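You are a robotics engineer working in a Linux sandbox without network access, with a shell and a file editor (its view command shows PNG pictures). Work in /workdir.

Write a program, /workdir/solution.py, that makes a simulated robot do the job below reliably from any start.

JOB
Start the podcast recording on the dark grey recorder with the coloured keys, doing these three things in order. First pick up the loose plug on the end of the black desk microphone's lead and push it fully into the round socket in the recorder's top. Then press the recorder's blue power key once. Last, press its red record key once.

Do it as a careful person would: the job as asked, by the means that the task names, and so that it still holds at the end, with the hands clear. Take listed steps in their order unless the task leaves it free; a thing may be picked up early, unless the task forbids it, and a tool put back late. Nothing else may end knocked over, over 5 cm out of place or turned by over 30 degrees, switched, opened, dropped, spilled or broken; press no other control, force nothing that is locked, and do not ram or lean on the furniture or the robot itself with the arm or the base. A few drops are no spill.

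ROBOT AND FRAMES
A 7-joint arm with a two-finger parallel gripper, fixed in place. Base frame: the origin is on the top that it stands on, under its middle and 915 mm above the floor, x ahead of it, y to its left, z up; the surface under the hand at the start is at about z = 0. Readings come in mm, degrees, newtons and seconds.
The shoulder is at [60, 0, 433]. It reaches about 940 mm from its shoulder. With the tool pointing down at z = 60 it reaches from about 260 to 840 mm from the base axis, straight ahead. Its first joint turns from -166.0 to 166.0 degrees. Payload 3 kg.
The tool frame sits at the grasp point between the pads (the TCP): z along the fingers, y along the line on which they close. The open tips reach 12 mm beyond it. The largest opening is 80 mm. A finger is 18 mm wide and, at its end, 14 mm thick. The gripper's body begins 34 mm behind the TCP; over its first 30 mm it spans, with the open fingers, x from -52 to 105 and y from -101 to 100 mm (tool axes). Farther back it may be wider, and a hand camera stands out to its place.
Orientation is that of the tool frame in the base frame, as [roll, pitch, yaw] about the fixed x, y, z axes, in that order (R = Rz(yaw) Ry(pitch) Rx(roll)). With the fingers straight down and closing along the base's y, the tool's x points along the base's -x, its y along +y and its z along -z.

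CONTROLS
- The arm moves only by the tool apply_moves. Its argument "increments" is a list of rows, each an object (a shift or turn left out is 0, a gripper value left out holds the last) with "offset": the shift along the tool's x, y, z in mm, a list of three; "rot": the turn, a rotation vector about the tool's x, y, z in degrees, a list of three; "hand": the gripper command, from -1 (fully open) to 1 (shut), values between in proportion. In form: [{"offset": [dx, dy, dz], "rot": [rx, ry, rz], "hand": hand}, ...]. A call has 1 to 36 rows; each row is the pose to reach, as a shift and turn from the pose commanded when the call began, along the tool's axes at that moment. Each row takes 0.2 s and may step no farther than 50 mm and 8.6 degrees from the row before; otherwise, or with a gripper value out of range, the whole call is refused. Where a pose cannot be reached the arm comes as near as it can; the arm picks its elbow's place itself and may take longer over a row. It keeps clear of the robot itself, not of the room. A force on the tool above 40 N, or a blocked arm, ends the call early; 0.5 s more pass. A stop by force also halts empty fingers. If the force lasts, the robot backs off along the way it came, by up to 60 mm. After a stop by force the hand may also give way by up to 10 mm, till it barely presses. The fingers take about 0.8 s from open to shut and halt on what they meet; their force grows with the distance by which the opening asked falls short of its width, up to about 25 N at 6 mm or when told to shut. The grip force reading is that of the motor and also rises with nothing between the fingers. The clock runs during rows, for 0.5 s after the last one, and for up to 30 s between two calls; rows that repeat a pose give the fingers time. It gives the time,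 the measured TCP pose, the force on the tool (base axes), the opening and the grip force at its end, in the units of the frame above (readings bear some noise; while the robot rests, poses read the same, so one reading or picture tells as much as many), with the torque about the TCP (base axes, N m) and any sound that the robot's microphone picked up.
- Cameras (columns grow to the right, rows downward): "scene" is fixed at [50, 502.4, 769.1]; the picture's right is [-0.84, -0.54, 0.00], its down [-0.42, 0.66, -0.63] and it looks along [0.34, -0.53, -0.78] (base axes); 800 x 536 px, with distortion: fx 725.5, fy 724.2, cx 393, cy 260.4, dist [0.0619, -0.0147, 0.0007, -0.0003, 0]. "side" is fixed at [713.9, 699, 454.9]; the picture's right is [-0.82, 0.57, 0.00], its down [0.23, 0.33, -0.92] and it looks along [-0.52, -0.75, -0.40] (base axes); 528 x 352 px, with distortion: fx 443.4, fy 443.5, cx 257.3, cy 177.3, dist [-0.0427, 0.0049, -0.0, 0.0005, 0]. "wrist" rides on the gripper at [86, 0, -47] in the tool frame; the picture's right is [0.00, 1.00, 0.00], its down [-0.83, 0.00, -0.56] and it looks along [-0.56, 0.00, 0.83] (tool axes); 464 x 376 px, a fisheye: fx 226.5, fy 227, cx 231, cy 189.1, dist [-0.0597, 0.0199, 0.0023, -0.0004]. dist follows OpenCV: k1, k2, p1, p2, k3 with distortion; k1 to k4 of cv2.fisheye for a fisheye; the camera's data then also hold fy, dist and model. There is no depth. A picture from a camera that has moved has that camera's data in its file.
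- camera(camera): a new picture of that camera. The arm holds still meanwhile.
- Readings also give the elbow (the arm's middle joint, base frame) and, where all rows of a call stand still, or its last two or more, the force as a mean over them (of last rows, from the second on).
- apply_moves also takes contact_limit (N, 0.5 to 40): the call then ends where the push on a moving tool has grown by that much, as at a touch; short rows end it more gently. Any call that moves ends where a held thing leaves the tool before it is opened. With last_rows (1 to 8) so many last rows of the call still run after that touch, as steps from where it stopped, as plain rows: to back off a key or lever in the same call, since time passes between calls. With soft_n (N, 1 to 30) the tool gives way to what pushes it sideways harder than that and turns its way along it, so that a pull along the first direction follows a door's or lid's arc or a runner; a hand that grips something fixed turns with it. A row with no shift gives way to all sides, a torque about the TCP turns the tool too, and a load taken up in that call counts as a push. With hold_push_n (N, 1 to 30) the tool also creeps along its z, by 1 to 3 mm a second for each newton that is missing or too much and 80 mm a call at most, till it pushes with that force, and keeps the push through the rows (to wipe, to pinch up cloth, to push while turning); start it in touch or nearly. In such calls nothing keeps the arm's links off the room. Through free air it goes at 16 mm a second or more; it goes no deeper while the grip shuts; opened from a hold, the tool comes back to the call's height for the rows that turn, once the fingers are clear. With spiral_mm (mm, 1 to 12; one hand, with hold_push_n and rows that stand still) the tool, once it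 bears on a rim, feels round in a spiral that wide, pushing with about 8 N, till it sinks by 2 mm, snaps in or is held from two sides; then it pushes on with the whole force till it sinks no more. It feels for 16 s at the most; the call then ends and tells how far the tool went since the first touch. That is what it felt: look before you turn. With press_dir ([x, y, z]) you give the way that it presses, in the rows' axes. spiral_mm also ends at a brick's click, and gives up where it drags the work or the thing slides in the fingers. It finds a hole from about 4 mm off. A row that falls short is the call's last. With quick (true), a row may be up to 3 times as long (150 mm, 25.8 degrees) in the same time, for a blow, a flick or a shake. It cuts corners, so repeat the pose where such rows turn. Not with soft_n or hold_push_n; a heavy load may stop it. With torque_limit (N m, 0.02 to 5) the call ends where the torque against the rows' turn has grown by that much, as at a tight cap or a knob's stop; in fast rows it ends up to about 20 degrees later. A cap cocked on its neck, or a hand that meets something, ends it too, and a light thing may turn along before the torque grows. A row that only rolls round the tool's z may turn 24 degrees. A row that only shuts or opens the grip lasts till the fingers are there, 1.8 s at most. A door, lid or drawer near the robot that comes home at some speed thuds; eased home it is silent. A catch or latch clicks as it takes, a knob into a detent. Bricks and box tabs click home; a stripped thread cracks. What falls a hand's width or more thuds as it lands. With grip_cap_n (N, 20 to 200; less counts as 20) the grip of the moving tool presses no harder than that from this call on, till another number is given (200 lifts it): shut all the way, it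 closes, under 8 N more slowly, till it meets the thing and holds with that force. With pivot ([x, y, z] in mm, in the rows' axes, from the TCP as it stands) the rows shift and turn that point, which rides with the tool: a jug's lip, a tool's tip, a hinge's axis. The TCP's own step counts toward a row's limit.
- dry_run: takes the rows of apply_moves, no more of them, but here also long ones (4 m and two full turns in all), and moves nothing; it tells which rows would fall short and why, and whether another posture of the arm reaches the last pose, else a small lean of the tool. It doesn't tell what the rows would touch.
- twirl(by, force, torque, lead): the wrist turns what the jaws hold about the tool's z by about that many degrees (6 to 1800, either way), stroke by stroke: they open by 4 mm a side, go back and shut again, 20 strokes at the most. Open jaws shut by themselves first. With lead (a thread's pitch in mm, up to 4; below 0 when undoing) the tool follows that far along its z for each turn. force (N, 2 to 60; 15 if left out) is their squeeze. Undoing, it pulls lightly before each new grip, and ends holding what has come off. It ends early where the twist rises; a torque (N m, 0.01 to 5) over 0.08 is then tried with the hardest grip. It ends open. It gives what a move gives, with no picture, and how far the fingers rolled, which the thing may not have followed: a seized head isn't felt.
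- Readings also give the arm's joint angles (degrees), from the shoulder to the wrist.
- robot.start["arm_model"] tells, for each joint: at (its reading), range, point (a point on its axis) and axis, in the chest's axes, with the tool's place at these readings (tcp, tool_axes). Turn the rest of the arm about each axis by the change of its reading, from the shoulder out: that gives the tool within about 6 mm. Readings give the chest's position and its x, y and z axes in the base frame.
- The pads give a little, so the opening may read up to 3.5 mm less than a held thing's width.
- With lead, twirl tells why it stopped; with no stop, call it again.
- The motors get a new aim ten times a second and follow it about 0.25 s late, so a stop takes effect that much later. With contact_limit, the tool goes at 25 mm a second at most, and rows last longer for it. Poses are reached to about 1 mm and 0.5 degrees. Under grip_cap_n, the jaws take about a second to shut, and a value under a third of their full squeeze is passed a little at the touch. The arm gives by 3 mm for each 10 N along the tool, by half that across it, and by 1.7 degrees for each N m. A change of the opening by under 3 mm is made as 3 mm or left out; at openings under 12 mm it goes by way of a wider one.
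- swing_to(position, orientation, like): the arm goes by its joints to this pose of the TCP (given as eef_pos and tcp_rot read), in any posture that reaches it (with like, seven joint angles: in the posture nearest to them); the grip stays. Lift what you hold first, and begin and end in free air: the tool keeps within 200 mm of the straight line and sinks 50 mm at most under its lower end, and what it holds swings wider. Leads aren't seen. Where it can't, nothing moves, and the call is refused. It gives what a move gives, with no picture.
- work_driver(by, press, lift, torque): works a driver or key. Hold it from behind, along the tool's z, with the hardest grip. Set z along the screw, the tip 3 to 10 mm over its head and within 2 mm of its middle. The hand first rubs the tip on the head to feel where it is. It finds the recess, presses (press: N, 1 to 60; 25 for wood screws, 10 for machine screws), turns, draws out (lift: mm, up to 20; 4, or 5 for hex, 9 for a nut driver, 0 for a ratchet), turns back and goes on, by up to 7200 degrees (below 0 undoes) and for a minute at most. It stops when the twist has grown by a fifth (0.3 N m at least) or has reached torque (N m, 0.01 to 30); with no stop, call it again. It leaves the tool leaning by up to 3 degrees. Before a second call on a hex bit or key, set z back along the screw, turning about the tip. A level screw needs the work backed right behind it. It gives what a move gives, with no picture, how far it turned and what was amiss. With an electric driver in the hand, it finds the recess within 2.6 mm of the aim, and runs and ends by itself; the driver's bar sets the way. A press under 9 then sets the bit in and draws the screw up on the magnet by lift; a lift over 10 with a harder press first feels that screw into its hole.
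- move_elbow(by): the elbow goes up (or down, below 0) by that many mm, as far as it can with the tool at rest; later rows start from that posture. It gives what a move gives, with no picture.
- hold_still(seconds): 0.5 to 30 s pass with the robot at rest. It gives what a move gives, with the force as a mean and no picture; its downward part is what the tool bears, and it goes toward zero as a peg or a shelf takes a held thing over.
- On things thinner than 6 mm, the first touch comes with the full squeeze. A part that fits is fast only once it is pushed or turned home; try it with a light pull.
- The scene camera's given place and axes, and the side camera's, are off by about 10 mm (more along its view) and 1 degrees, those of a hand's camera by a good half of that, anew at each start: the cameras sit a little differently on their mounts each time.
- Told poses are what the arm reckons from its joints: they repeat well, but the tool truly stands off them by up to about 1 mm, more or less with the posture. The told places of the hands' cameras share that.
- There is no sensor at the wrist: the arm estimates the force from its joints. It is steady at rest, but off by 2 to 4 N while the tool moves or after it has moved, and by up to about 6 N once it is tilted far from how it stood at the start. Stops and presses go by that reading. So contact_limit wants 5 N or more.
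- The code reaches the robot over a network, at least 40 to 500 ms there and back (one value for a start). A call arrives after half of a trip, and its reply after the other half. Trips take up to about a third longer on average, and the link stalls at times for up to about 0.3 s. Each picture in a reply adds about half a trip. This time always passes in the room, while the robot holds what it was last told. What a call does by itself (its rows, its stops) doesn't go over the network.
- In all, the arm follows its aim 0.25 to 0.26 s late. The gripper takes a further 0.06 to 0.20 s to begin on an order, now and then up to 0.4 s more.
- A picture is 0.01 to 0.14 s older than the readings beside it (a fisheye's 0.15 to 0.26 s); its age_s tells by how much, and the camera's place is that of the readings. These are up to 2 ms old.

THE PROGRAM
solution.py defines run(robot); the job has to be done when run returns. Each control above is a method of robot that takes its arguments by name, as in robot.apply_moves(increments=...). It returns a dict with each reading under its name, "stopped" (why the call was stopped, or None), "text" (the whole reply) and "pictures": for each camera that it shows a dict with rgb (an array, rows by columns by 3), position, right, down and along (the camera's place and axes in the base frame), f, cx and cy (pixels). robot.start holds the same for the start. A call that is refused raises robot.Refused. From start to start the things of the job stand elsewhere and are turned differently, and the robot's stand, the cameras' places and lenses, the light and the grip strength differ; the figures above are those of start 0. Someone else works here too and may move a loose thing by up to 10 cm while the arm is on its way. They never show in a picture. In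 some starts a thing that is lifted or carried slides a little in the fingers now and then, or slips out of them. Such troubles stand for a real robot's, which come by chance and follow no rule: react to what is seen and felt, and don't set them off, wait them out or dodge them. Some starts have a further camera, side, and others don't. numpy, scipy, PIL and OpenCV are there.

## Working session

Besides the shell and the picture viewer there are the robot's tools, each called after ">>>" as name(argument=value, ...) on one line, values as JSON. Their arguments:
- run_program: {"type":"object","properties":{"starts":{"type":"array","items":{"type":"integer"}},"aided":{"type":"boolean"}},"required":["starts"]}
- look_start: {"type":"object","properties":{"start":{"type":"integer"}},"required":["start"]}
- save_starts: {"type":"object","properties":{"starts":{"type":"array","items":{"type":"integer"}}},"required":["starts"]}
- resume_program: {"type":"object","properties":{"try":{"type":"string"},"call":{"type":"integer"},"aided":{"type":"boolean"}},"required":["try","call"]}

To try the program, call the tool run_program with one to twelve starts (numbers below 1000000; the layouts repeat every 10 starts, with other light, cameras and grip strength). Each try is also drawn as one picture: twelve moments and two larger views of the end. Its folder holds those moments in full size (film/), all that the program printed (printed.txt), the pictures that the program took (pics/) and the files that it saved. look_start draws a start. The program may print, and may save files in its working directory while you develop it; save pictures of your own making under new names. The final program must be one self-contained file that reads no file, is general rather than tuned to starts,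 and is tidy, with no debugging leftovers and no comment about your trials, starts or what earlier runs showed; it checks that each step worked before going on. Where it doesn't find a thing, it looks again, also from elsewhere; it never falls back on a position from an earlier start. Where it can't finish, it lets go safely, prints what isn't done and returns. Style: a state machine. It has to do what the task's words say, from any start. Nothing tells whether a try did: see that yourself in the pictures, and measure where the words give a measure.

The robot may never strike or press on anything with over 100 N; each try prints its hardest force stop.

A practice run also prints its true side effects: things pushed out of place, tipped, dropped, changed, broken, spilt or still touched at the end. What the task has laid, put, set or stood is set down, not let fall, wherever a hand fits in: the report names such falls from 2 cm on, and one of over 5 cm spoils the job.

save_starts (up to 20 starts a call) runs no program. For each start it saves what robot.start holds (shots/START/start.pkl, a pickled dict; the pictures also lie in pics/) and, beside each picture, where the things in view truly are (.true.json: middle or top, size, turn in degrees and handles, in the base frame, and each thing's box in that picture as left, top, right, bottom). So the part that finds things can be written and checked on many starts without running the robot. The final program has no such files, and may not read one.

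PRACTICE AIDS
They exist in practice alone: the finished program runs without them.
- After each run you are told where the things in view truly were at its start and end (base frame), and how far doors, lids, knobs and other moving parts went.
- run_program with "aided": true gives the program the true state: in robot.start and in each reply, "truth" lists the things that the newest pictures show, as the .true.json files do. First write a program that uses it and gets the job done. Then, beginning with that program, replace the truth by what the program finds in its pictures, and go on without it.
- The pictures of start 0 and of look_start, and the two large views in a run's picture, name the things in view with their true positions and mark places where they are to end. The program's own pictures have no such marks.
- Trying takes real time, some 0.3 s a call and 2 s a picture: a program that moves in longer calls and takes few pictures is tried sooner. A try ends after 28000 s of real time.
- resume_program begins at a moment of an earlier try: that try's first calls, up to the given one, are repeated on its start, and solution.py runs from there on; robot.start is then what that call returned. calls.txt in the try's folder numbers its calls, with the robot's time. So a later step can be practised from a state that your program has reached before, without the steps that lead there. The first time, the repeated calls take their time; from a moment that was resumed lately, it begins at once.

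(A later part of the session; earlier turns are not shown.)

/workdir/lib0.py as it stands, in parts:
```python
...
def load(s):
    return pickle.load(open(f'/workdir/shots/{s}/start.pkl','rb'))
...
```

View /workdir/view/plugs.png

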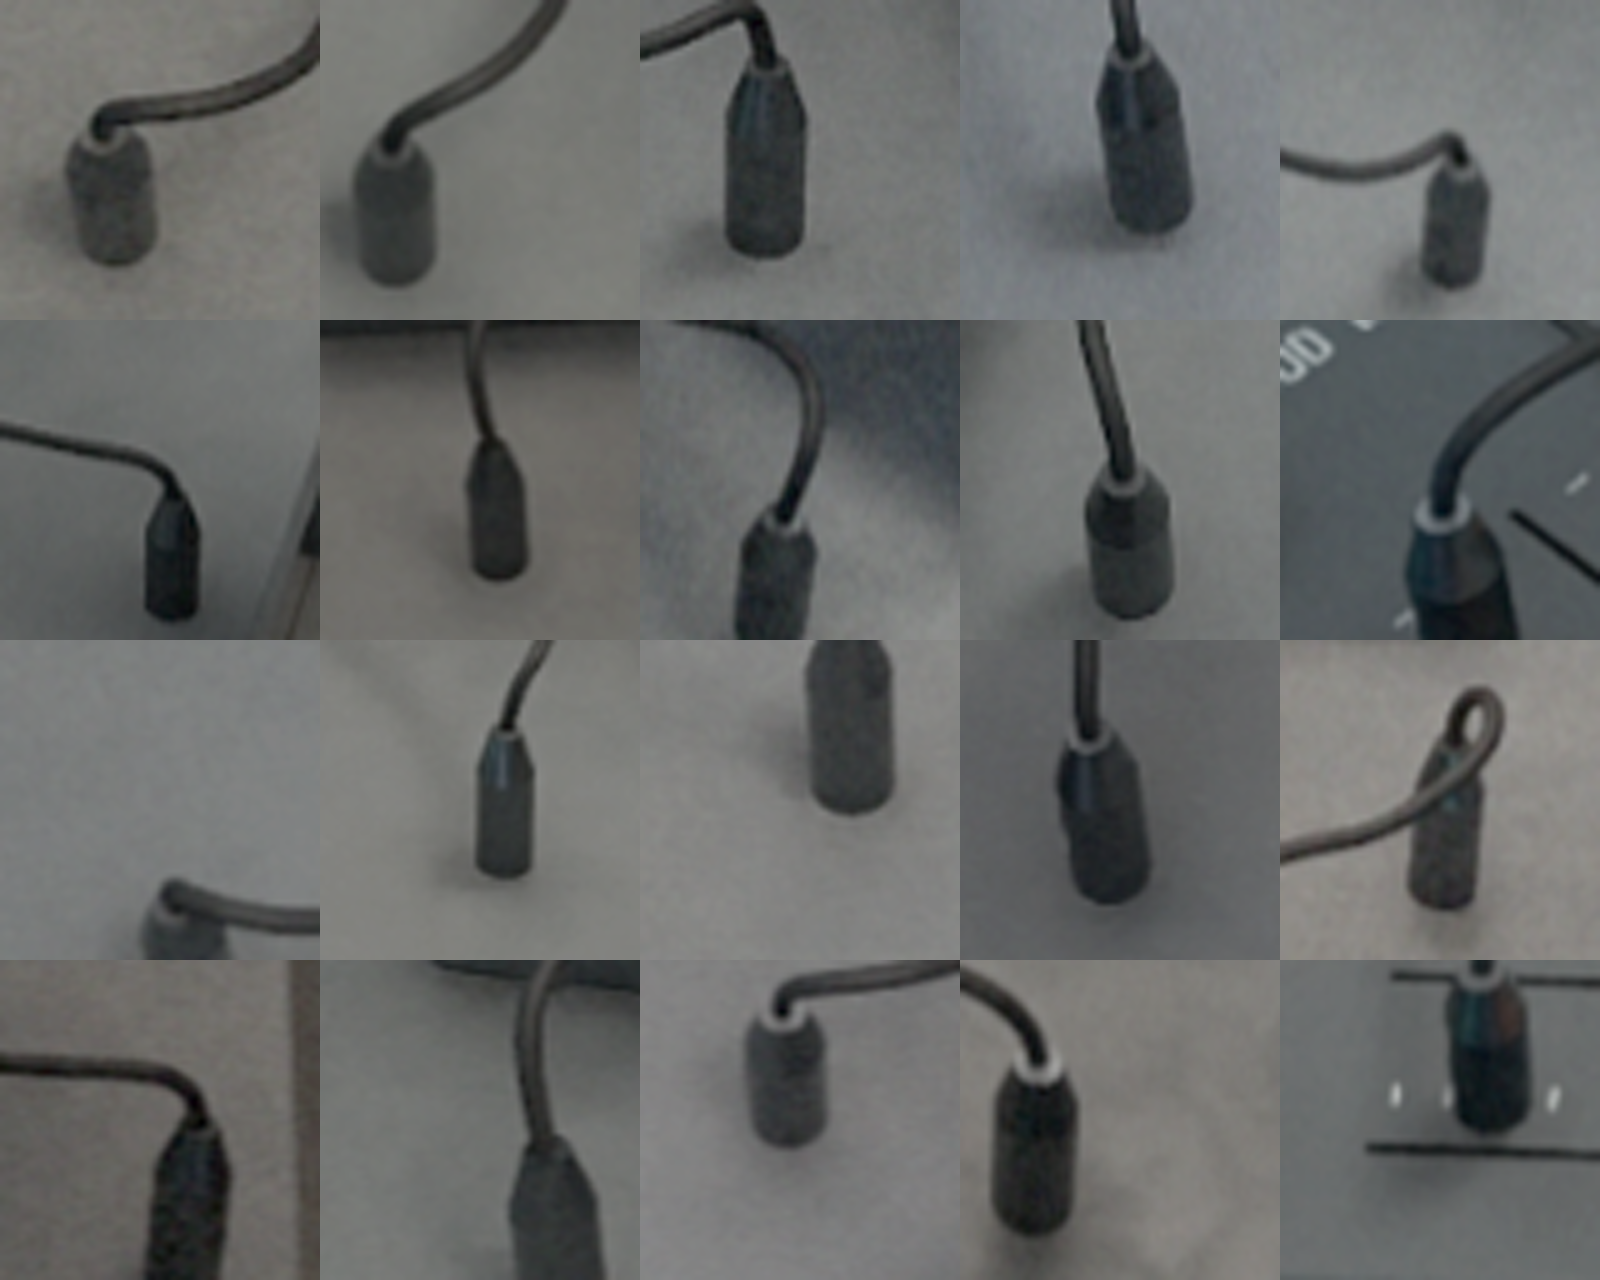

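View /workdir/view/wr.png

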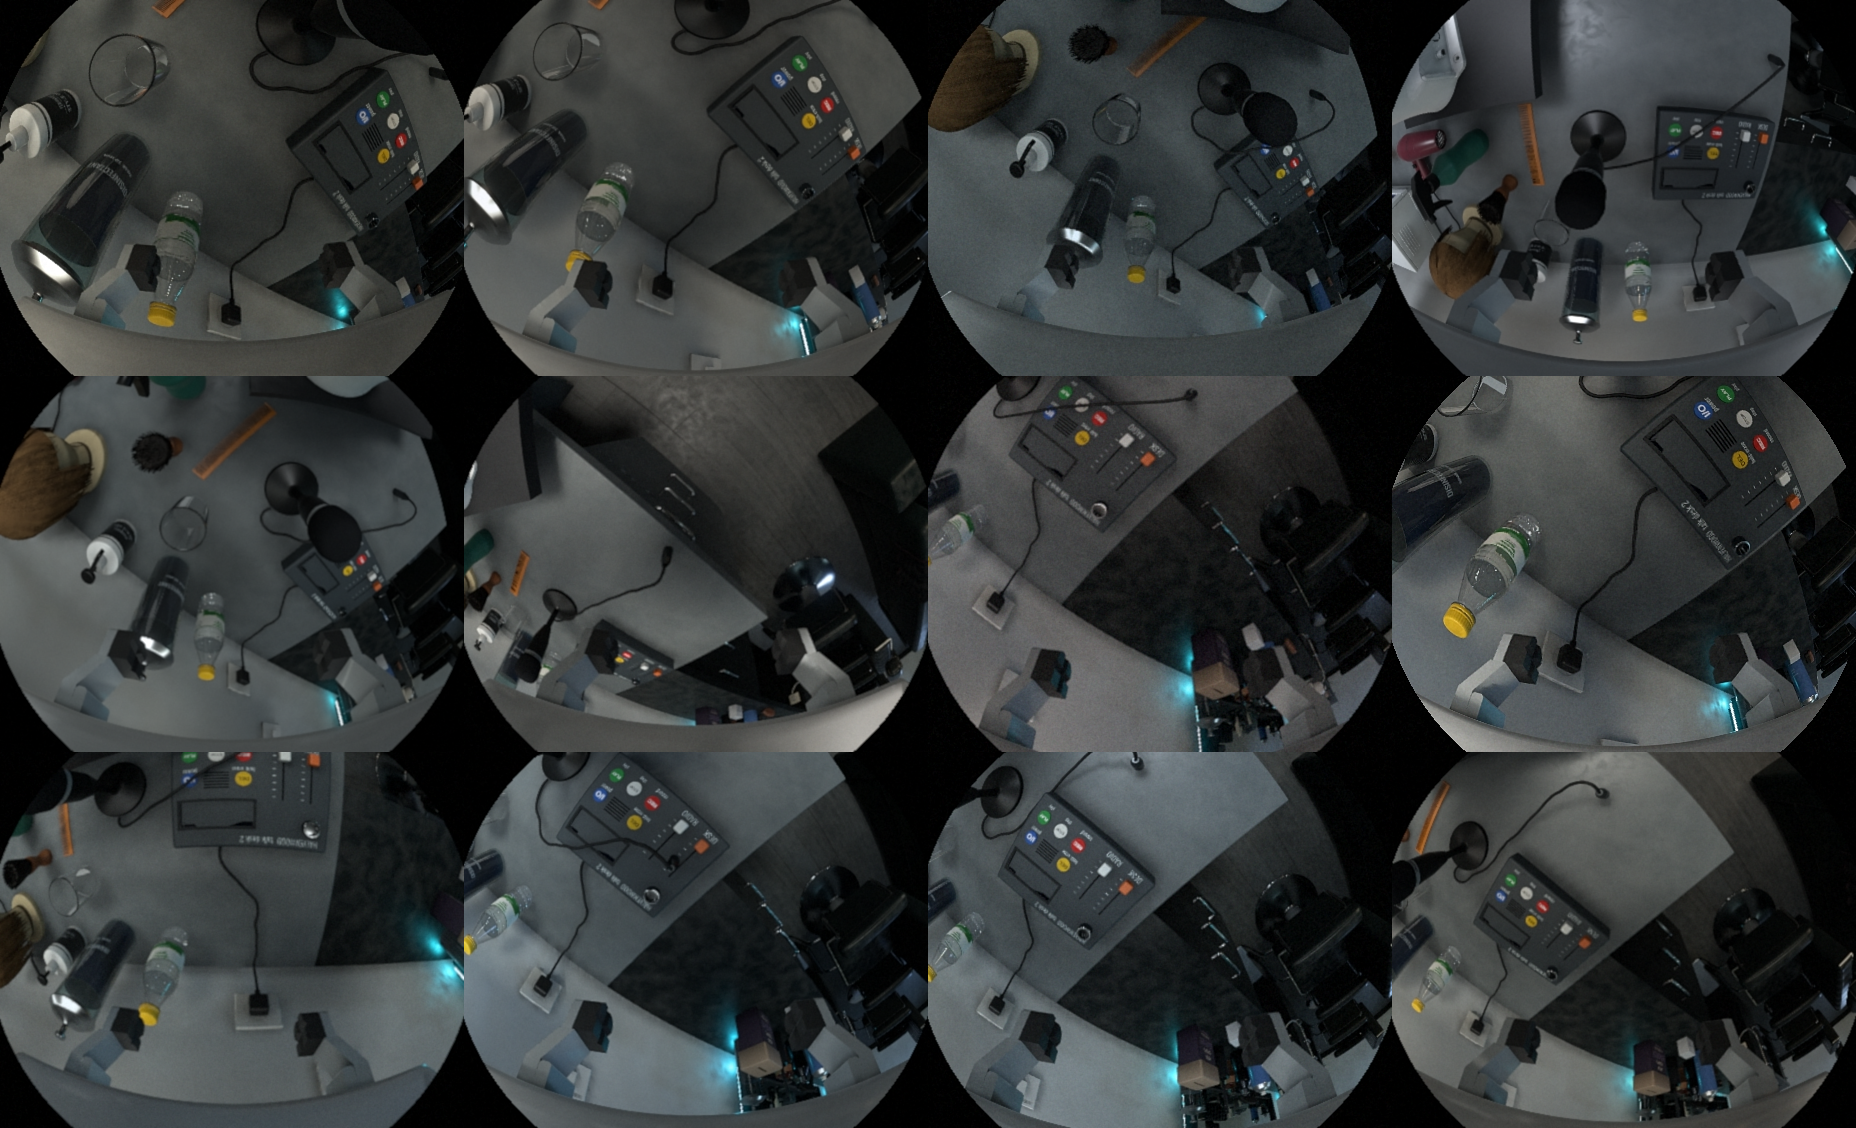

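View /workdir/view/side.png

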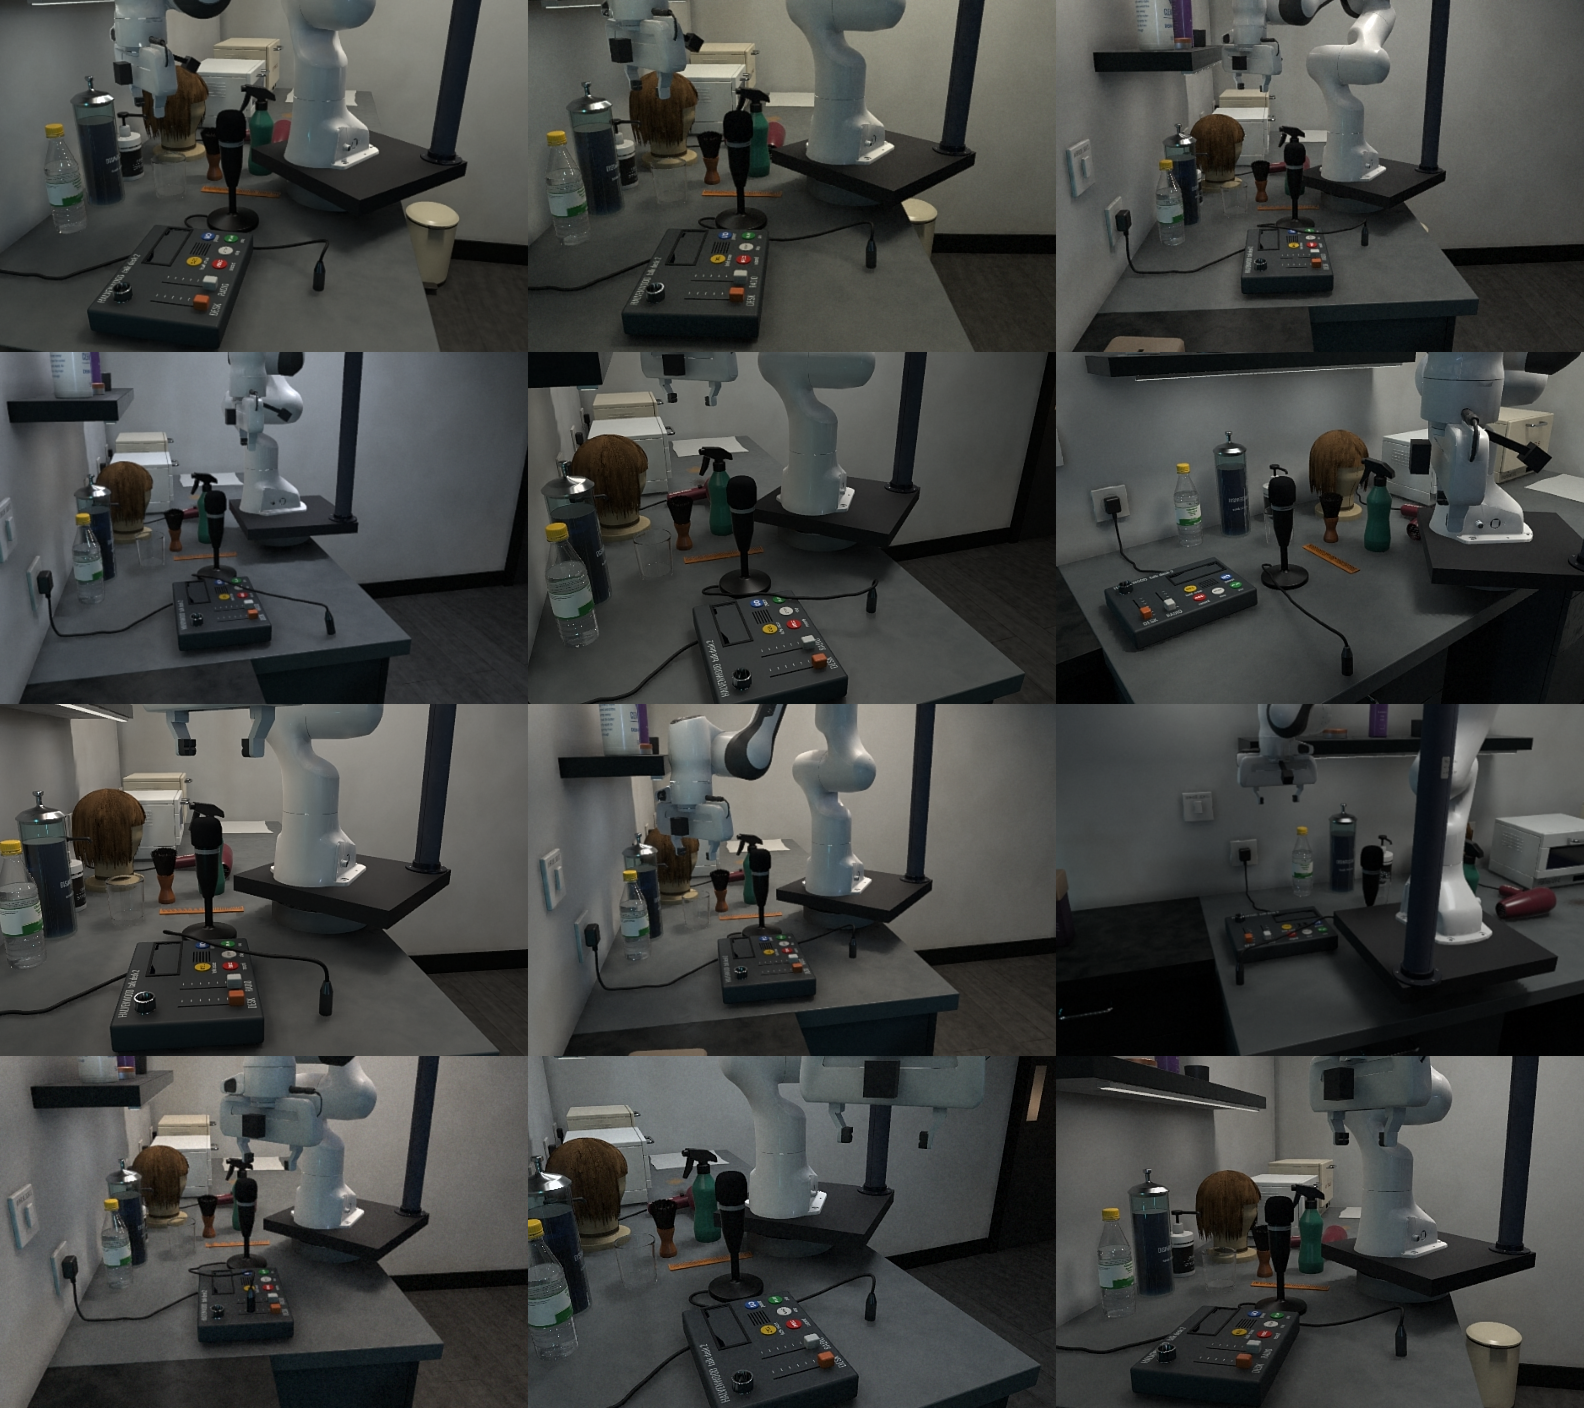

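```bash
cd /workdir; mkdir -p dev; cat > dev/base.py <<'E'
import numpy as np, cv2, pickle, math
from scipy.spatial.transform import Rotation as Rot

def Rz(a): return Rot.from_euler('z',a,degrees=True).as_matrix()
def Ry(a): return Rot.from_euler('y',a,degrees=True).as_matrix()
def Rx(a): return Rot.from_euler('x',a,degrees=True).as_matrix()
DOWN=np.diag([-1.,1,-1])
def down(yaw,tilt=0): return Rz(yaw)@DOWN@Ry(tilt)
class Arm:
    def __init__(s,robot):
        s.r=robot; s.take(robot.start); s.sync(); s.hand=-1; s.log=[]
    def take(s,rep):
        s.rep=rep
        if 'eef_pos' in rep:
            s.p=np.array(rep['eef_pos'],float); s.R=Rot.from_euler('xyz',rep['tcp_rot'],degrees=True).as_matrix()
        return rep
    def sync(s): s.cp=s.p.copy(); s.cR=s.R.copy()
    def go(s,p=None,R=None,step=30,rstep=7,hand=None,hold=0,**kw):
        p=s.cp if p is None else np.array(p,float); R=s.cR if R is None else R
        if hand is not None: s.hand=hand
        while True:
            d=s.cR.T@(p-s.cp); rv=Rot.from_matrix(s.cR.T@R).as_rotvec(degrees=True)
            n=max(1,math.ceil(np.linalg.norm(d)/step),math.ceil(np.linalg.norm(rv)/rstep))
            m=min(n,36-hold)
            rows=[dict(offset=(d*(i+1)/n).tolist(),rot=(rv*(i+1)/n).tolist(),hand=s.hand) for i in range(m)]
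            if m==n: rows+=[rows[-1]]*hold
            rep=s.take(s.r.apply_moves(increments=rows,**kw))
            s.cp=s.cp+s.cR@d*m/n; s.cR=s.cR@Rot.from_rotvec(rv*m/n,degrees=True).as_matrix()
            if rep['stopped']: print('STOP',rep['stopped']); s.sync(); return rep
            if m==n: return rep
    def shot(s,cam='wrist',tag=''):
        rep=s.r.camera(camera=cam)
        s.log.append(dict(tag=tag,cam=cam,pic=rep['pictures'][cam],p=s.p.copy(),R=s.R.copy(),truth=rep.get('truth'),width=s.rep.get('gripper_width')))
        return rep
    def save(s): pickle.dump(s.log,open('log.pkl','wb'))
    def show(s,t=''):
        r=s.rep; print(t,'t',r['time_s'],'p',s.p,'cmd',s.cp.round(1),'rot',r['tcp_rot'],'F',r['force'],'T',r['ft_torque'],'w',r['gripper_width'],'ff',r['finger_force'],'st',r['stopped'])
def things(rep):
    t=rep['truth']
    if isinstance(t,dict): t=t.get('things',t)
    return {x['name']:x for x in t}
E
cat > dev/e1.py <<'E'
def run(robot):
    a=Arm(robot); print(type(robot.start['truth']), str(robot.start['truth'])[:600])
    T=things(robot.start)
    c=np.array(T['podcast recorder']['centre']); c[2]=0; Rr=Rz(T['podcast recorder']['yaw'])
    plug=np.array(T['microphone plug']['centre'])
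    sock=c+Rr@[-95,62,61]
    a.go([a.cp[0],a.cp[1],320]); print(a.rep['text']); print(a.rep.keys(), a.rep['pictures'].keys())
    a.go([*(c[:2]+[20,30]),320]); a.show()
    def view(tgt,yaw,tilt,dist,tag):
        R=down(yaw,tilt); cam=np.array([86,0,-47.]); al=np.array([-.56,0,.83])
        p=tgt-R@(cam+al*dist)
        a.go(p,R,hold=2); a.show(tag); rep=a.shot('wrist',tag); return rep
    rep=view(c+[0,0,43],20,0,280,'over'); print(rep['text'],rep.keys())
    view(c+[0,0,43],45,15,200,'over2')
    for yaw in (0,45,90):
        view(sock,yaw,0,110,'sock')
    view(sock,45,20,90,'sock')
    view(sock,45,34,90,'sock')
    view(sock,45,-15,110,'sock')
    a.go(a.cp+[0,0,100],down(45))
    for yaw in (0,45,90):
        view(plug,yaw,0,170,'plug')
    view(plug,90,-15,150,'plug')
    a.go(a.cp+[0,0,100],down(45))
    a.save()
E
cat dev/base.py dev/e1.py > solution.py
```

```text
(no output)
```

>>> run_program(starts=[0], aided=true)

```text
start 0: the program ran to its end; ended at 39 s after 28 calls; force stops 1, the hardest at 40 N; side effects: none; picture: runs/002_start0/film.png
truly, at the start (base frame, mm): microphone plug middle [283.0, 266.0, 25.0], turned 177.0 degrees; podcast recorder middle [467.0, 141.0, 30.0], turned -135.0 degrees; recorder power key middle [387.0, 87.0, 44.0], slid to -0.0 (shut 0.0, open 2.0); record key middle [414.0, 173.0, 44.0], slid to -0.0 (shut 0.0, open 2.0); foam windscreen middle [279.0, -4.0, 212.0], turned -135.0 degrees; bench disinfectant jar lid middle [467.0, -255.0, 256.0], turned -135.0 degrees; lid middle [566.0, -170.0, 210.0], turned -135.0 degrees; desk microphone middle [279.0, -4.0, 108.0], turned -135.0 degrees; bench disinfectant jar middle [467.0, -255.0, 118.0], turned -135.0 degrees; water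 bottle middle [566.0, -170.0, 107.0], turned -135.0 degrees; glass middle [329.0, -202.0, 46.0], turned -135.0 degrees; styling gel jar pump middle [363.0, -356.0, 162.0], slid to -0.0 (shut 0.0, open 14.0); play key middle [357.0, 117.0, 44.0], slid to -0.0 (shut 0.0, open 2.0); desk microphone cord middle [313.0, 100.0, 23.0]; neck brush middle [194.0, -230.0, 65.0], turned -135.0 degrees; erase key middle [443.0, 144.0, 44.0], slid to -0.0 (shut 0.0, open 2.0)
truly, at the end (base frame, mm): microphone plug middle [283.0, 266.0, 25.0], turned 177.0 degrees; podcast recorder middle [467.0, 141.0, 30.0], turned -135.0 degrees; recorder power key middle [387.0, 87.0, 44.0], slid to -0.0 (shut 0.0, open 2.0); record key middle [414.0, 173.0, 44.0], slid to -0.0 (shut 0.0, open 2.0); stop key middle [385.0, 145.0, 44.0], slid to -0.0 (shut 0.0, open 2.0); play key middle [357.0, 117.0, 44.0], slid to -0.0 (shut 0.0, open 2.0); radio fader middle [455.0, 217.0, 51.0], slid to 0.0 (shut 0.0, open 70.0); desk microphone cord middle [313.0, 100.0, 23.0]; erase key middle [443.0, 144.0, 44.0], slid to -0.0 (shut 0.0, open 2.0); desk fader middle [486.0, 249.0, 51.0], slid to 0.0 (shut 0.0, open 70.0); foam windscreen middle [279.0, -4.0, 212.0], turned -135.0 degrees; desk microphone middle [279.0, -4.0, 108.0], turned -135.0 degrees; cutting comb middle [187.0, -117.0, 2.0], turned -45.0 degrees
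truly, parts that move: recorder power key slides from 0 (shut) to 2 (open) mm: -0 at the start, -0 to -0 on the way, -0 at the end; record key slides from 0 (shut) to 2 (open) mm: -0 at the start, -0 to -0 on the way, -0 at the end; styling gel jar pump slides from 0 (shut) to 14 (open) mm: -0 at the start, -0 to -0 on the way, -0 at the end; play key slides from 0 (shut) to 2 (open) mm: -0 at the start, -0 to -0 on the way, -0 at the end; erase key slides from 0 (shut) to 2 (open) mm: -0 at the start, -0 to -0 on the way, -0 at the end; stop key slides from 0 (shut) to 2 (open) mm: -0 at the start, -0 to -0 on the way, -0 at the end; radio fader slides from 0 (shut) to 70 (open) mm: 0 at the start, 0 to 0 on the way, 0 at the end; desk fader slides from 0 (shut) to 70 (open) mm: 0 at the start, 0 to 0 on the way, 0 at the end
 [[1.0, 0.0, 0.0], [0.0, 1.0, 0.0], [0.0, 0.0, 1.0]]
stops so far: 1, the hardest at 40 N
stopped in row 3: the force on the tool passed its limit at 40 N (the readings are from after the stop); the commanded pose is now the measured one
dict_keys(['stopped', 'text', 'time_s', 'eef_pos', 'tcp_rot', 'force', 'ft_torque', 'gripper_width', 'finger_force', 'joint angles', 'elbow', "joints allow a turn about the tool's z of", 'chest position', 'chest axes', 'stops so far', 'stopped in row 3', 'truth', 'pictures']) dict_keys([])
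 t 3.8 p [486.5 171.3 318.7] cmd [487. 171. 320.] rot [179.7, -0.4, -179.9] F [0.3, 0.4, 0.7] T [0.2, -0.02, 0.07] w 79.9 ff 0.1 st None
over t 5.9 p [399.9 116.3 227.6] cmd [400.5 116.8 228.4] rot [-179.8, 0.1, -160.1] F [0.3, 0.9, -1.4] T [0.11, -0.1, 0.09] w 79.9 ff 0.1 st None
taken dict_keys(['stopped', 'text', 'taken', 'truth', 'pictures'])
over2 t 8.2 p [470.6 144.3 163.3] cmd [471.  145.  164.7] rot [-179.7, -15.4, -135.0] F [0.1, 0.1, 1.2] T [0.01, -0.14, -0.09] w 79.9 ff 0.1 st None
sock t 10.9 p [602.  163.4 104.2] cmd [602.4 164.3 105.3] rot [-179.7, -0.1, -180.0] F [1.2, 0.6, 0.3] T [0.02, 0.01, -0.02] w 79.9 ff 0.0 st None
sock t 13.6 p [594.9 180.3 104.2] cmd [595.3 181.6 105.3] rot [-179.8, -0.2, -135.0] F [1.2, 0.5, -0.2] T [0.12, -0.14, -0.09] w 79.9 ff 0.1 st None
sock t 16.3 p [578.2 187.7 103.5] cmd [578.  188.7 105.3] rot [-179.9, -0.2, -90.1] F [0.9, 0.1, 0.2] T [0.25, 0.0, -0.08] w 79.9 ff 0.1 st None
sock t 19.2 p [607.9 194.1  73.7] cmd [608.4 194.7  74.9] rot [-179.7, -20.1, -135.0] F [0.0, -0.2, 0.5] T [0.15, -0.19, -0.05] w 79.9 ff 0.1 st None
sock t 21.1 p [608.9 194.7  62.9] cmd [609.8 196.2  64.1] rot [-179.5, -34.1, -135.2] F [0.1, 0.7, 0.3] T [0.14, -0.08, -0.07] w 79.9 ff 0.1 st None
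sock t 23.9 p [586.1 172.2 108.9] cmd [586.6 172.9 110.1] rot [-179.6, 14.8, -134.8] F [1.4, 2.2, -0.4] T [0.0, 0.09, -0.08] w 79.9 ff 0.1 st None
plug t 29.0 p [273.5 265.3 117.6] cmd [273.8 266.  119.1] rot [-179.4, -0.1, -180.0] F [1.5, 1.2, 0.9] T [0.15, 0.05, -0.11] w 79.9 ff 0.1 st None
plug t 31.8 p [276.7 258.4 118.3] cmd [276.5 259.5 119.1] rot [-179.6, 0.0, -135.3] F [0.9, 1.1, -1.2] T [-0.1, 0.08, -0.1] w 79.9 ff 0.0 st None
plug t 34.5 p [282.5 256.1 117.3] cmd [283.  256.8 119.1] rot [-180.0, -0.3, -90.0] F [0.1, -0.6, 0.7] T [0.2, -0.03, -0.2] w 79.9 ff 0.0 st None
plug t 36.7 p [282.6 247.3  99.4] cmd [283.  247.9 100.4] rot [179.9, 14.5, -89.9] F [1.1, -0.4, -0.1] T [0.16, -0.03, 0.13] w 79.9 ff 0.0 st None
```

View /workdir/runs/002_start0/film.png

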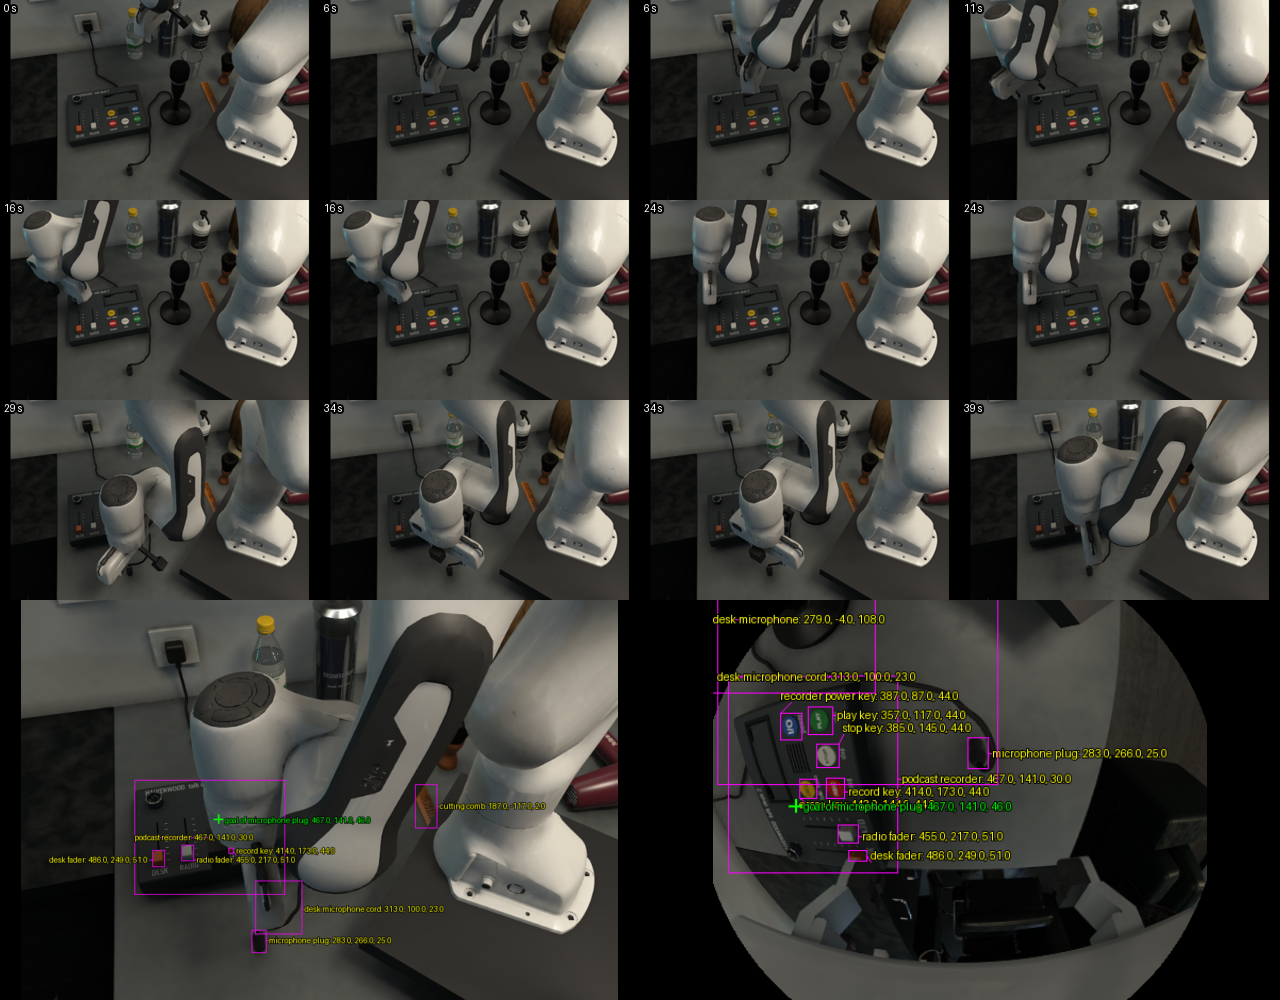

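```bash
cd /workdir; ls runs/002_start0 runs/002_start0/*/; head -c 2500 runs/002_start0/printed.txt; head -8 runs/002_start0/calls.txt; python3 -c "
import pickle,cv2,numpy as np
L=pickle.load(open('runs/002_start0/log.pkl','rb'))
ims=[(255*(l['pic']['rgb']/255.)**0.7).astype(np.uint8) for l in L]
im=np.vstack([np.hstack(ims[i:i+4]) for i in range(0,12,4)])
cv2.imwrite('view/a.png',im[...,::-1])
"
```

```text
runs/002_start0:
calls.txt
film
film.png
log.pkl
pics
printed.txt
solution.py

runs/002_start0/film/:
00_0s.png
01_6s.png
02_6s.png
03_11s.png
04_16s.png
05_16s.png
06_24s.png
07_24s.png
08_29s.png
09_34s.png
10_34s.png
11_39s.png

runs/002_start0/pics/:
000_scene.json
000_scene.png
000_side.json
000_side.png
000_wrist.json
000_wrist.png
005_wrist.json
005_wrist.png
007_wrist.json
007_wrist.png
010_wrist.json
010_wrist.png
012_wrist.json
012_wrist.png
015_wrist.json
015_wrist.png
017_wrist.json
017_wrist.png
019_wrist.json
019_wrist.png
022_wrist.json
022_wrist.png
026_wrist.json
026_wrist.png
028_wrist.json
028_wrist.png
031_wrist.json
031_wrist.png
033_wrist.json
033_wrist.png
<class 'list'> [{'name': 'microphone plug', 'centre': [283.0, 266.0, 25.0], 'size': [19.0, 19.0, 50.0], 'yaw': 177.0, 'tilt': 0, 'foot_top_z': [0.0, 50.0]}, {'name': 'podcast recorder', 'centre': [467.0, 141.0, 30.0], 'size': [250.0, 190.0, 61.0], 'yaw': -135.0, 'tilt': 0, 'foot_top_z': [0.0, 61.0]}, {'name': 'recorder power key', 'centre': [387.0, 87.0, 44.0], 'handles': [[387.0, 87.0, 46.0]], 'moves': 'slides', 'axis': [0.0, 0.0, -1.0], 'now': -0.0, 'shut_open': [0.0, 2.0]}, {'name': 'record key', 'centre': [414.0, 173.0, 44.0], 'handles': [[414.0, 173.0, 46.0]], 'moves': 'slides', 'axis': [0.0, 0.0, -1.0]
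STOP stopped in row 3: the force on the tool passed its limit at 40 N (the readings are from after the stop); the commanded pose is now the measured one
time_s: 1.3
eef_pos: [407.0, -84.1, 298.0]
tcp_rot: [179.5, -0.3, -179.9]
force: [1.7, 0.1, -0.8]
ft_torque: [0.09, 0.12, -0.04]
gripper_width: 79.9
finger_force: 0.1
joint angles: [-12.7, -20.0, -1.1, 162.1, 0.1, 38.3, -13.9]
elbow: [30.0, 5.0, 758.2]
joints allow a turn about the tool's z of: [180.0, -240.0]
chest position: [0.0, -0.0, 433.1]
chest axes: [[1.0, 0.0, 0.0], [0.0, 1.0, 0.0], [0.0, 0.0, 1.0]]
stops so far: 1, the hardest at 40 N
stopped in row 3: the force on the tool passed its limit at 40 N (the readings are from after the stop); the commanded pose is now the measured one
dict_keys(['stopped', 'text', 'time_s', 'eef_pos', 'tcp_rot', 'force', 'ft_torque', 'gripper_width', 'finger_force', 'joint angles', 'elbow', "joints allow a turn about the tool's z of", 'chest position', 'chest axes', 'stops so far', 'stopped in row 3', 'truth', 'pictures']) dict_keys([])
 t 3.8 p [486.5 171.3 318.7] cmd [487. 171. 320.] rot [179.7, -0.4, -179.9] F [0.3, 0.4, 0.7] T [0.2, -0.02, 0.07] w 79.9 ff 0.1 st None
over t 5.9 p [399.9 116.3 227.6] cmd [400.5 116.8 228.4] rot [-179.8, 0.1, -160.1] F [0.3, 0.9, -1.4] T [0.11, -0.1, 0.09] w 79.9 ff 0.1 st None
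taken dict_keys(['stopped', 'text', 'taken', 'truth', 'pictures'])
over2 t 8.2 p [470.6 144.3 163.3] cmd [471.  145.  164.7] rot [-179.7, -15.4, -135.0] F [0.1, 0.1, 1.2] T [0.01, -0.14, -0.09] w 79.9 ff 0.1 st None
sock t 10.9 p [602.  163.4 104.2] cmd [602.4 164.3 105.3] rot [-179.7, -0.1, -180.0] F [1.2, 0.6, 0.3] T [0.02, 0.01, -0.02] w 79.9 ff 0.0 st None
sock t 13.6 p [594.9 180.3 104.2] cmd [595.3 181.6 105.3] rot [-179.8, -0.2, -135.0] F [1.2, 0.5, -0.2] T [0.12, -0.14, -0.09] w 79.9 ff 0.1 st None
sock t 16.3 p [578.2 187.7 103.5] cmd [578.  188.71 1.3 s apply_moves
2 3.8 s apply_moves
3 5.9 s apply_moves
4 6.0 s camera
5 8.2 s apply_moves
6 8.3 s camera
7 10.9 s apply_moves
8 11.0 s camera
```

View /workdir/view/a.png

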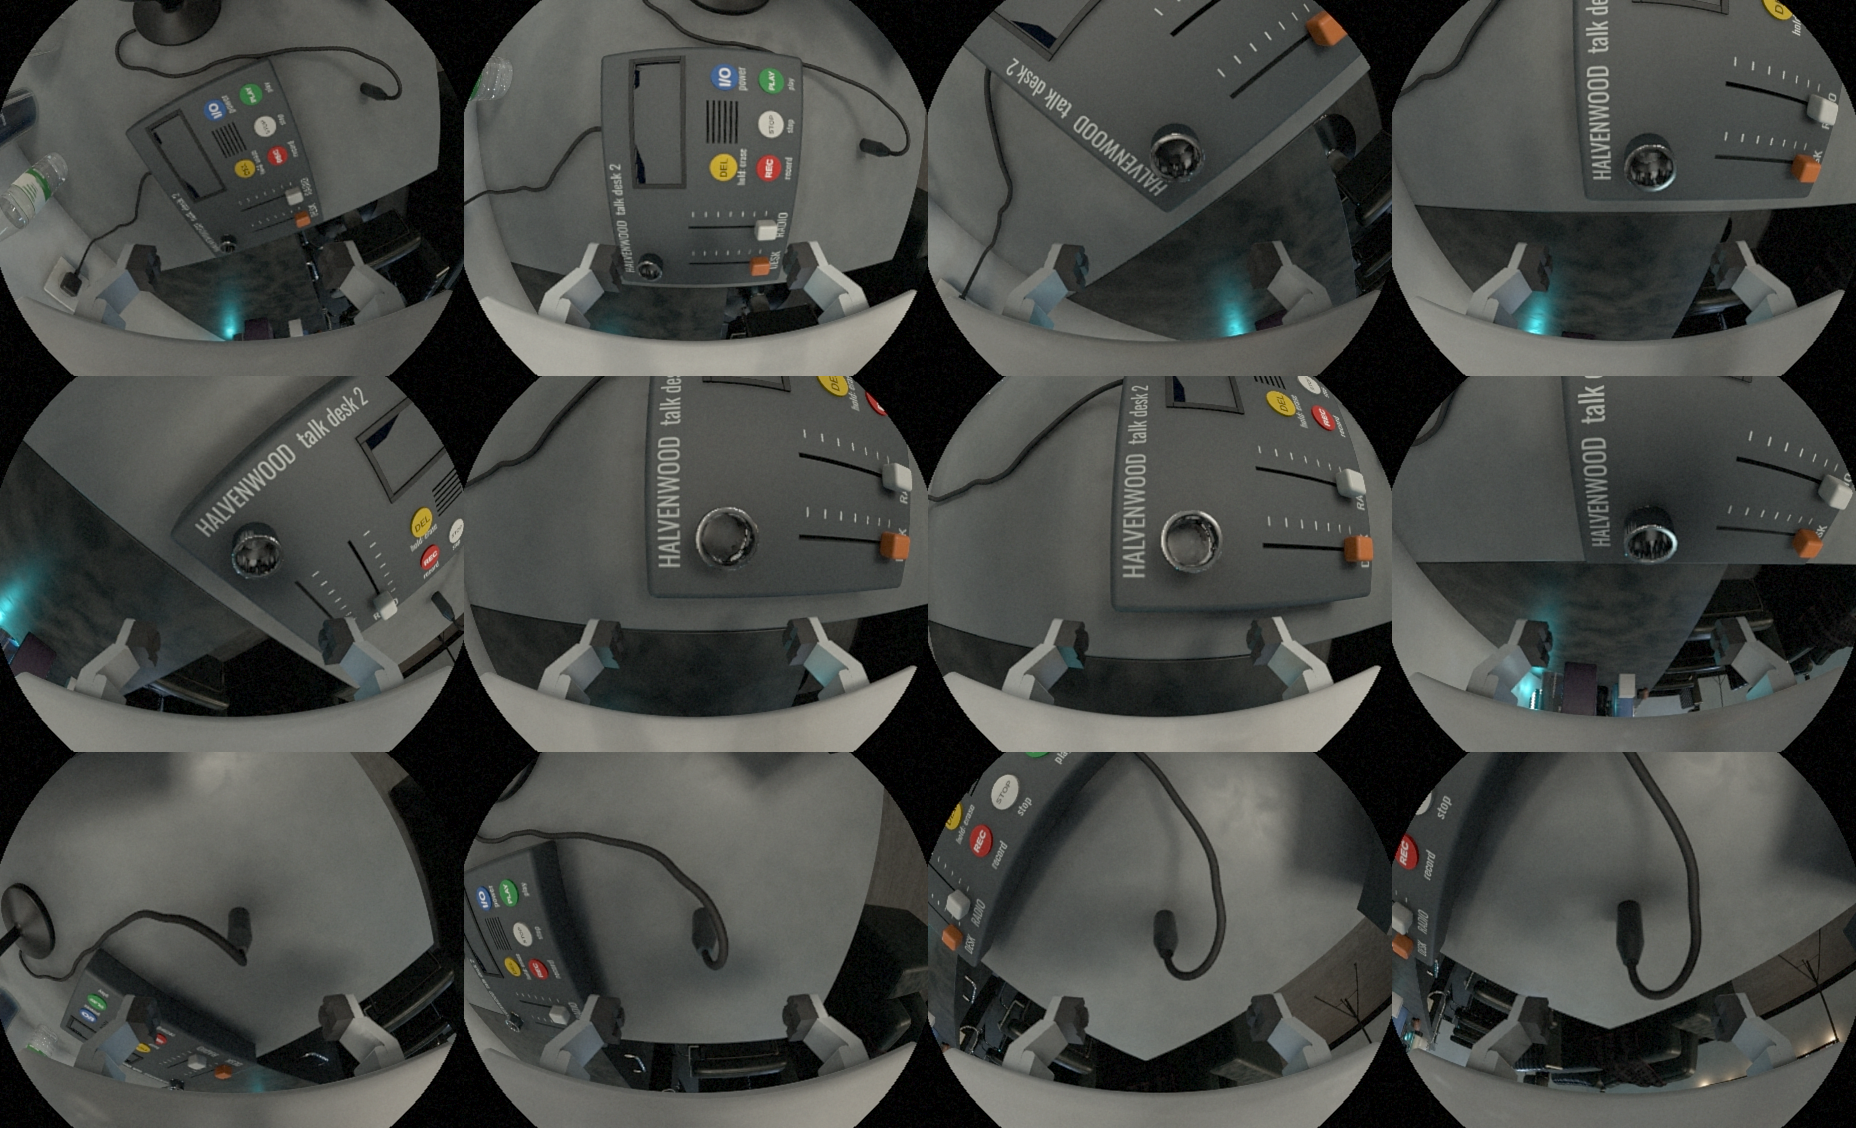

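```bash
cd /workdir; python3 -c "
import pickle,cv2,numpy as np
L=pickle.load(open('runs/002_start0/log.pkl','rb'))
def crop(i,u,v,w=100):
    im=cv2.getRectSubPix(L[i]['pic']['rgb'],(w,w),(u,v)); im=(255*(im/255.)**0.6).astype(np.uint8)
    return cv2.resize(im,(450,450),interpolation=cv2.INTER_CUBIC)
t=[crop(6,264,165),crop(3,258,165),crop(7,258,155),crop(11,240,185),crop(6,140,265),crop(6,345,265)]
cv2.imwrite('view/a.png',np.vstack([np.hstack(t[:3]),np.hstack(t[3:])])[...,::-1])
for l in L[:3]:
    pc=l['pic'];print(l['R'].T@(pc['position']-l['p']),l['R'].T@pc['right'],l['R'].T@pc['along'],pc['age_s'])
print([t for t in L[1]['truth'] if 'fader' in t['name'] or 'key' in t['name']])
"
```

```text
[ 86.37763377  -0.45406858 -47.64953521] [5.59864215e-04 1.00000708e+00 2.08353639e-04] [-5.60761970e-01  5.75665025e-05  8.27984818e-01] 0.182
[ 8.63358782e+01  3.58768913e-02 -4.71673069e+01] [-6.26637819e-04  9.99996979e-01 -1.36332871e-03] [-5.60694048e-01  7.29363594e-04  8.28042042e-01] 0.19
[ 86.18312103  -0.44896553 -47.54795558] [-9.77383885e-06  1.00001561e+00  3.63950876e-04] [-5.60446375e-01 -2.63390756e-04  8.28235831e-01] 0.175
[{'name': 'recorder power key', 'centre': [387.0, 87.0, 44.0], 'handles': [[387.0, 87.0, 46.0]], 'moves': 'slides', 'axis': [0.0, 0.0, -1.0], 'now': -0.0, 'shut_open': [0.0, 2.0]}, {'name': 'record key', 'centre': [414.0, 173.0, 44.0], 'handles': [[414.0, 173.0, 46.0]], 'moves': 'slides', 'axis': [0.0, 0.0, -1.0], 'now': -0.0, 'shut_open': [0.0, 2.0]}, {'name': 'erase key', 'centre': [443.0, 144.0, 44.0], 'handles': [[443.0, 144.0, 46.0]], 'moves': 'slides', 'axis': [0.0, 0.0, -1.0], 'now': -0.0, 'shut_open': [0.0, 2.0]}, {'name': 'radio fader', 'centre': [455.0, 217.0, 51.0], 'handles': [[455.0, 217.0, 52.0]], 'moves': 'slides', 'axis':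 [0.71, -0.71, 0.0], 'now': 0.0, 'shut_open': [0.0, 70.0]}, {'name': 'stop key', 'centre': [385.0, 145.0, 44.0], 'handles': [[385.0, 145.0, 46.0]], 'moves': 'slides', 'axis': [0.0, 0.0, -1.0], 'now': -0.0, 'shut_open': [0.0, 2.0]}, {'name': 'desk fader', 'centre': [486.0, 249.0, 51.0], 'handles': [[486.0, 249.0, 52.0]], 'moves': 'slides', 'axis': [0.71, -0.71, 0.0], 'now': 0.0, 'shut_open': [0.0, 70.0]}, {'name': 'play key', 'centre': [357.0, 117.0, 44.0], 'handles': [[357.0, 117.0, 46.0]], 'moves': 'slides', 'axis': [0.0, 0.0, -1.0], 'now': -0.0, 'shut_open': [0.0, 2.0]}]
```

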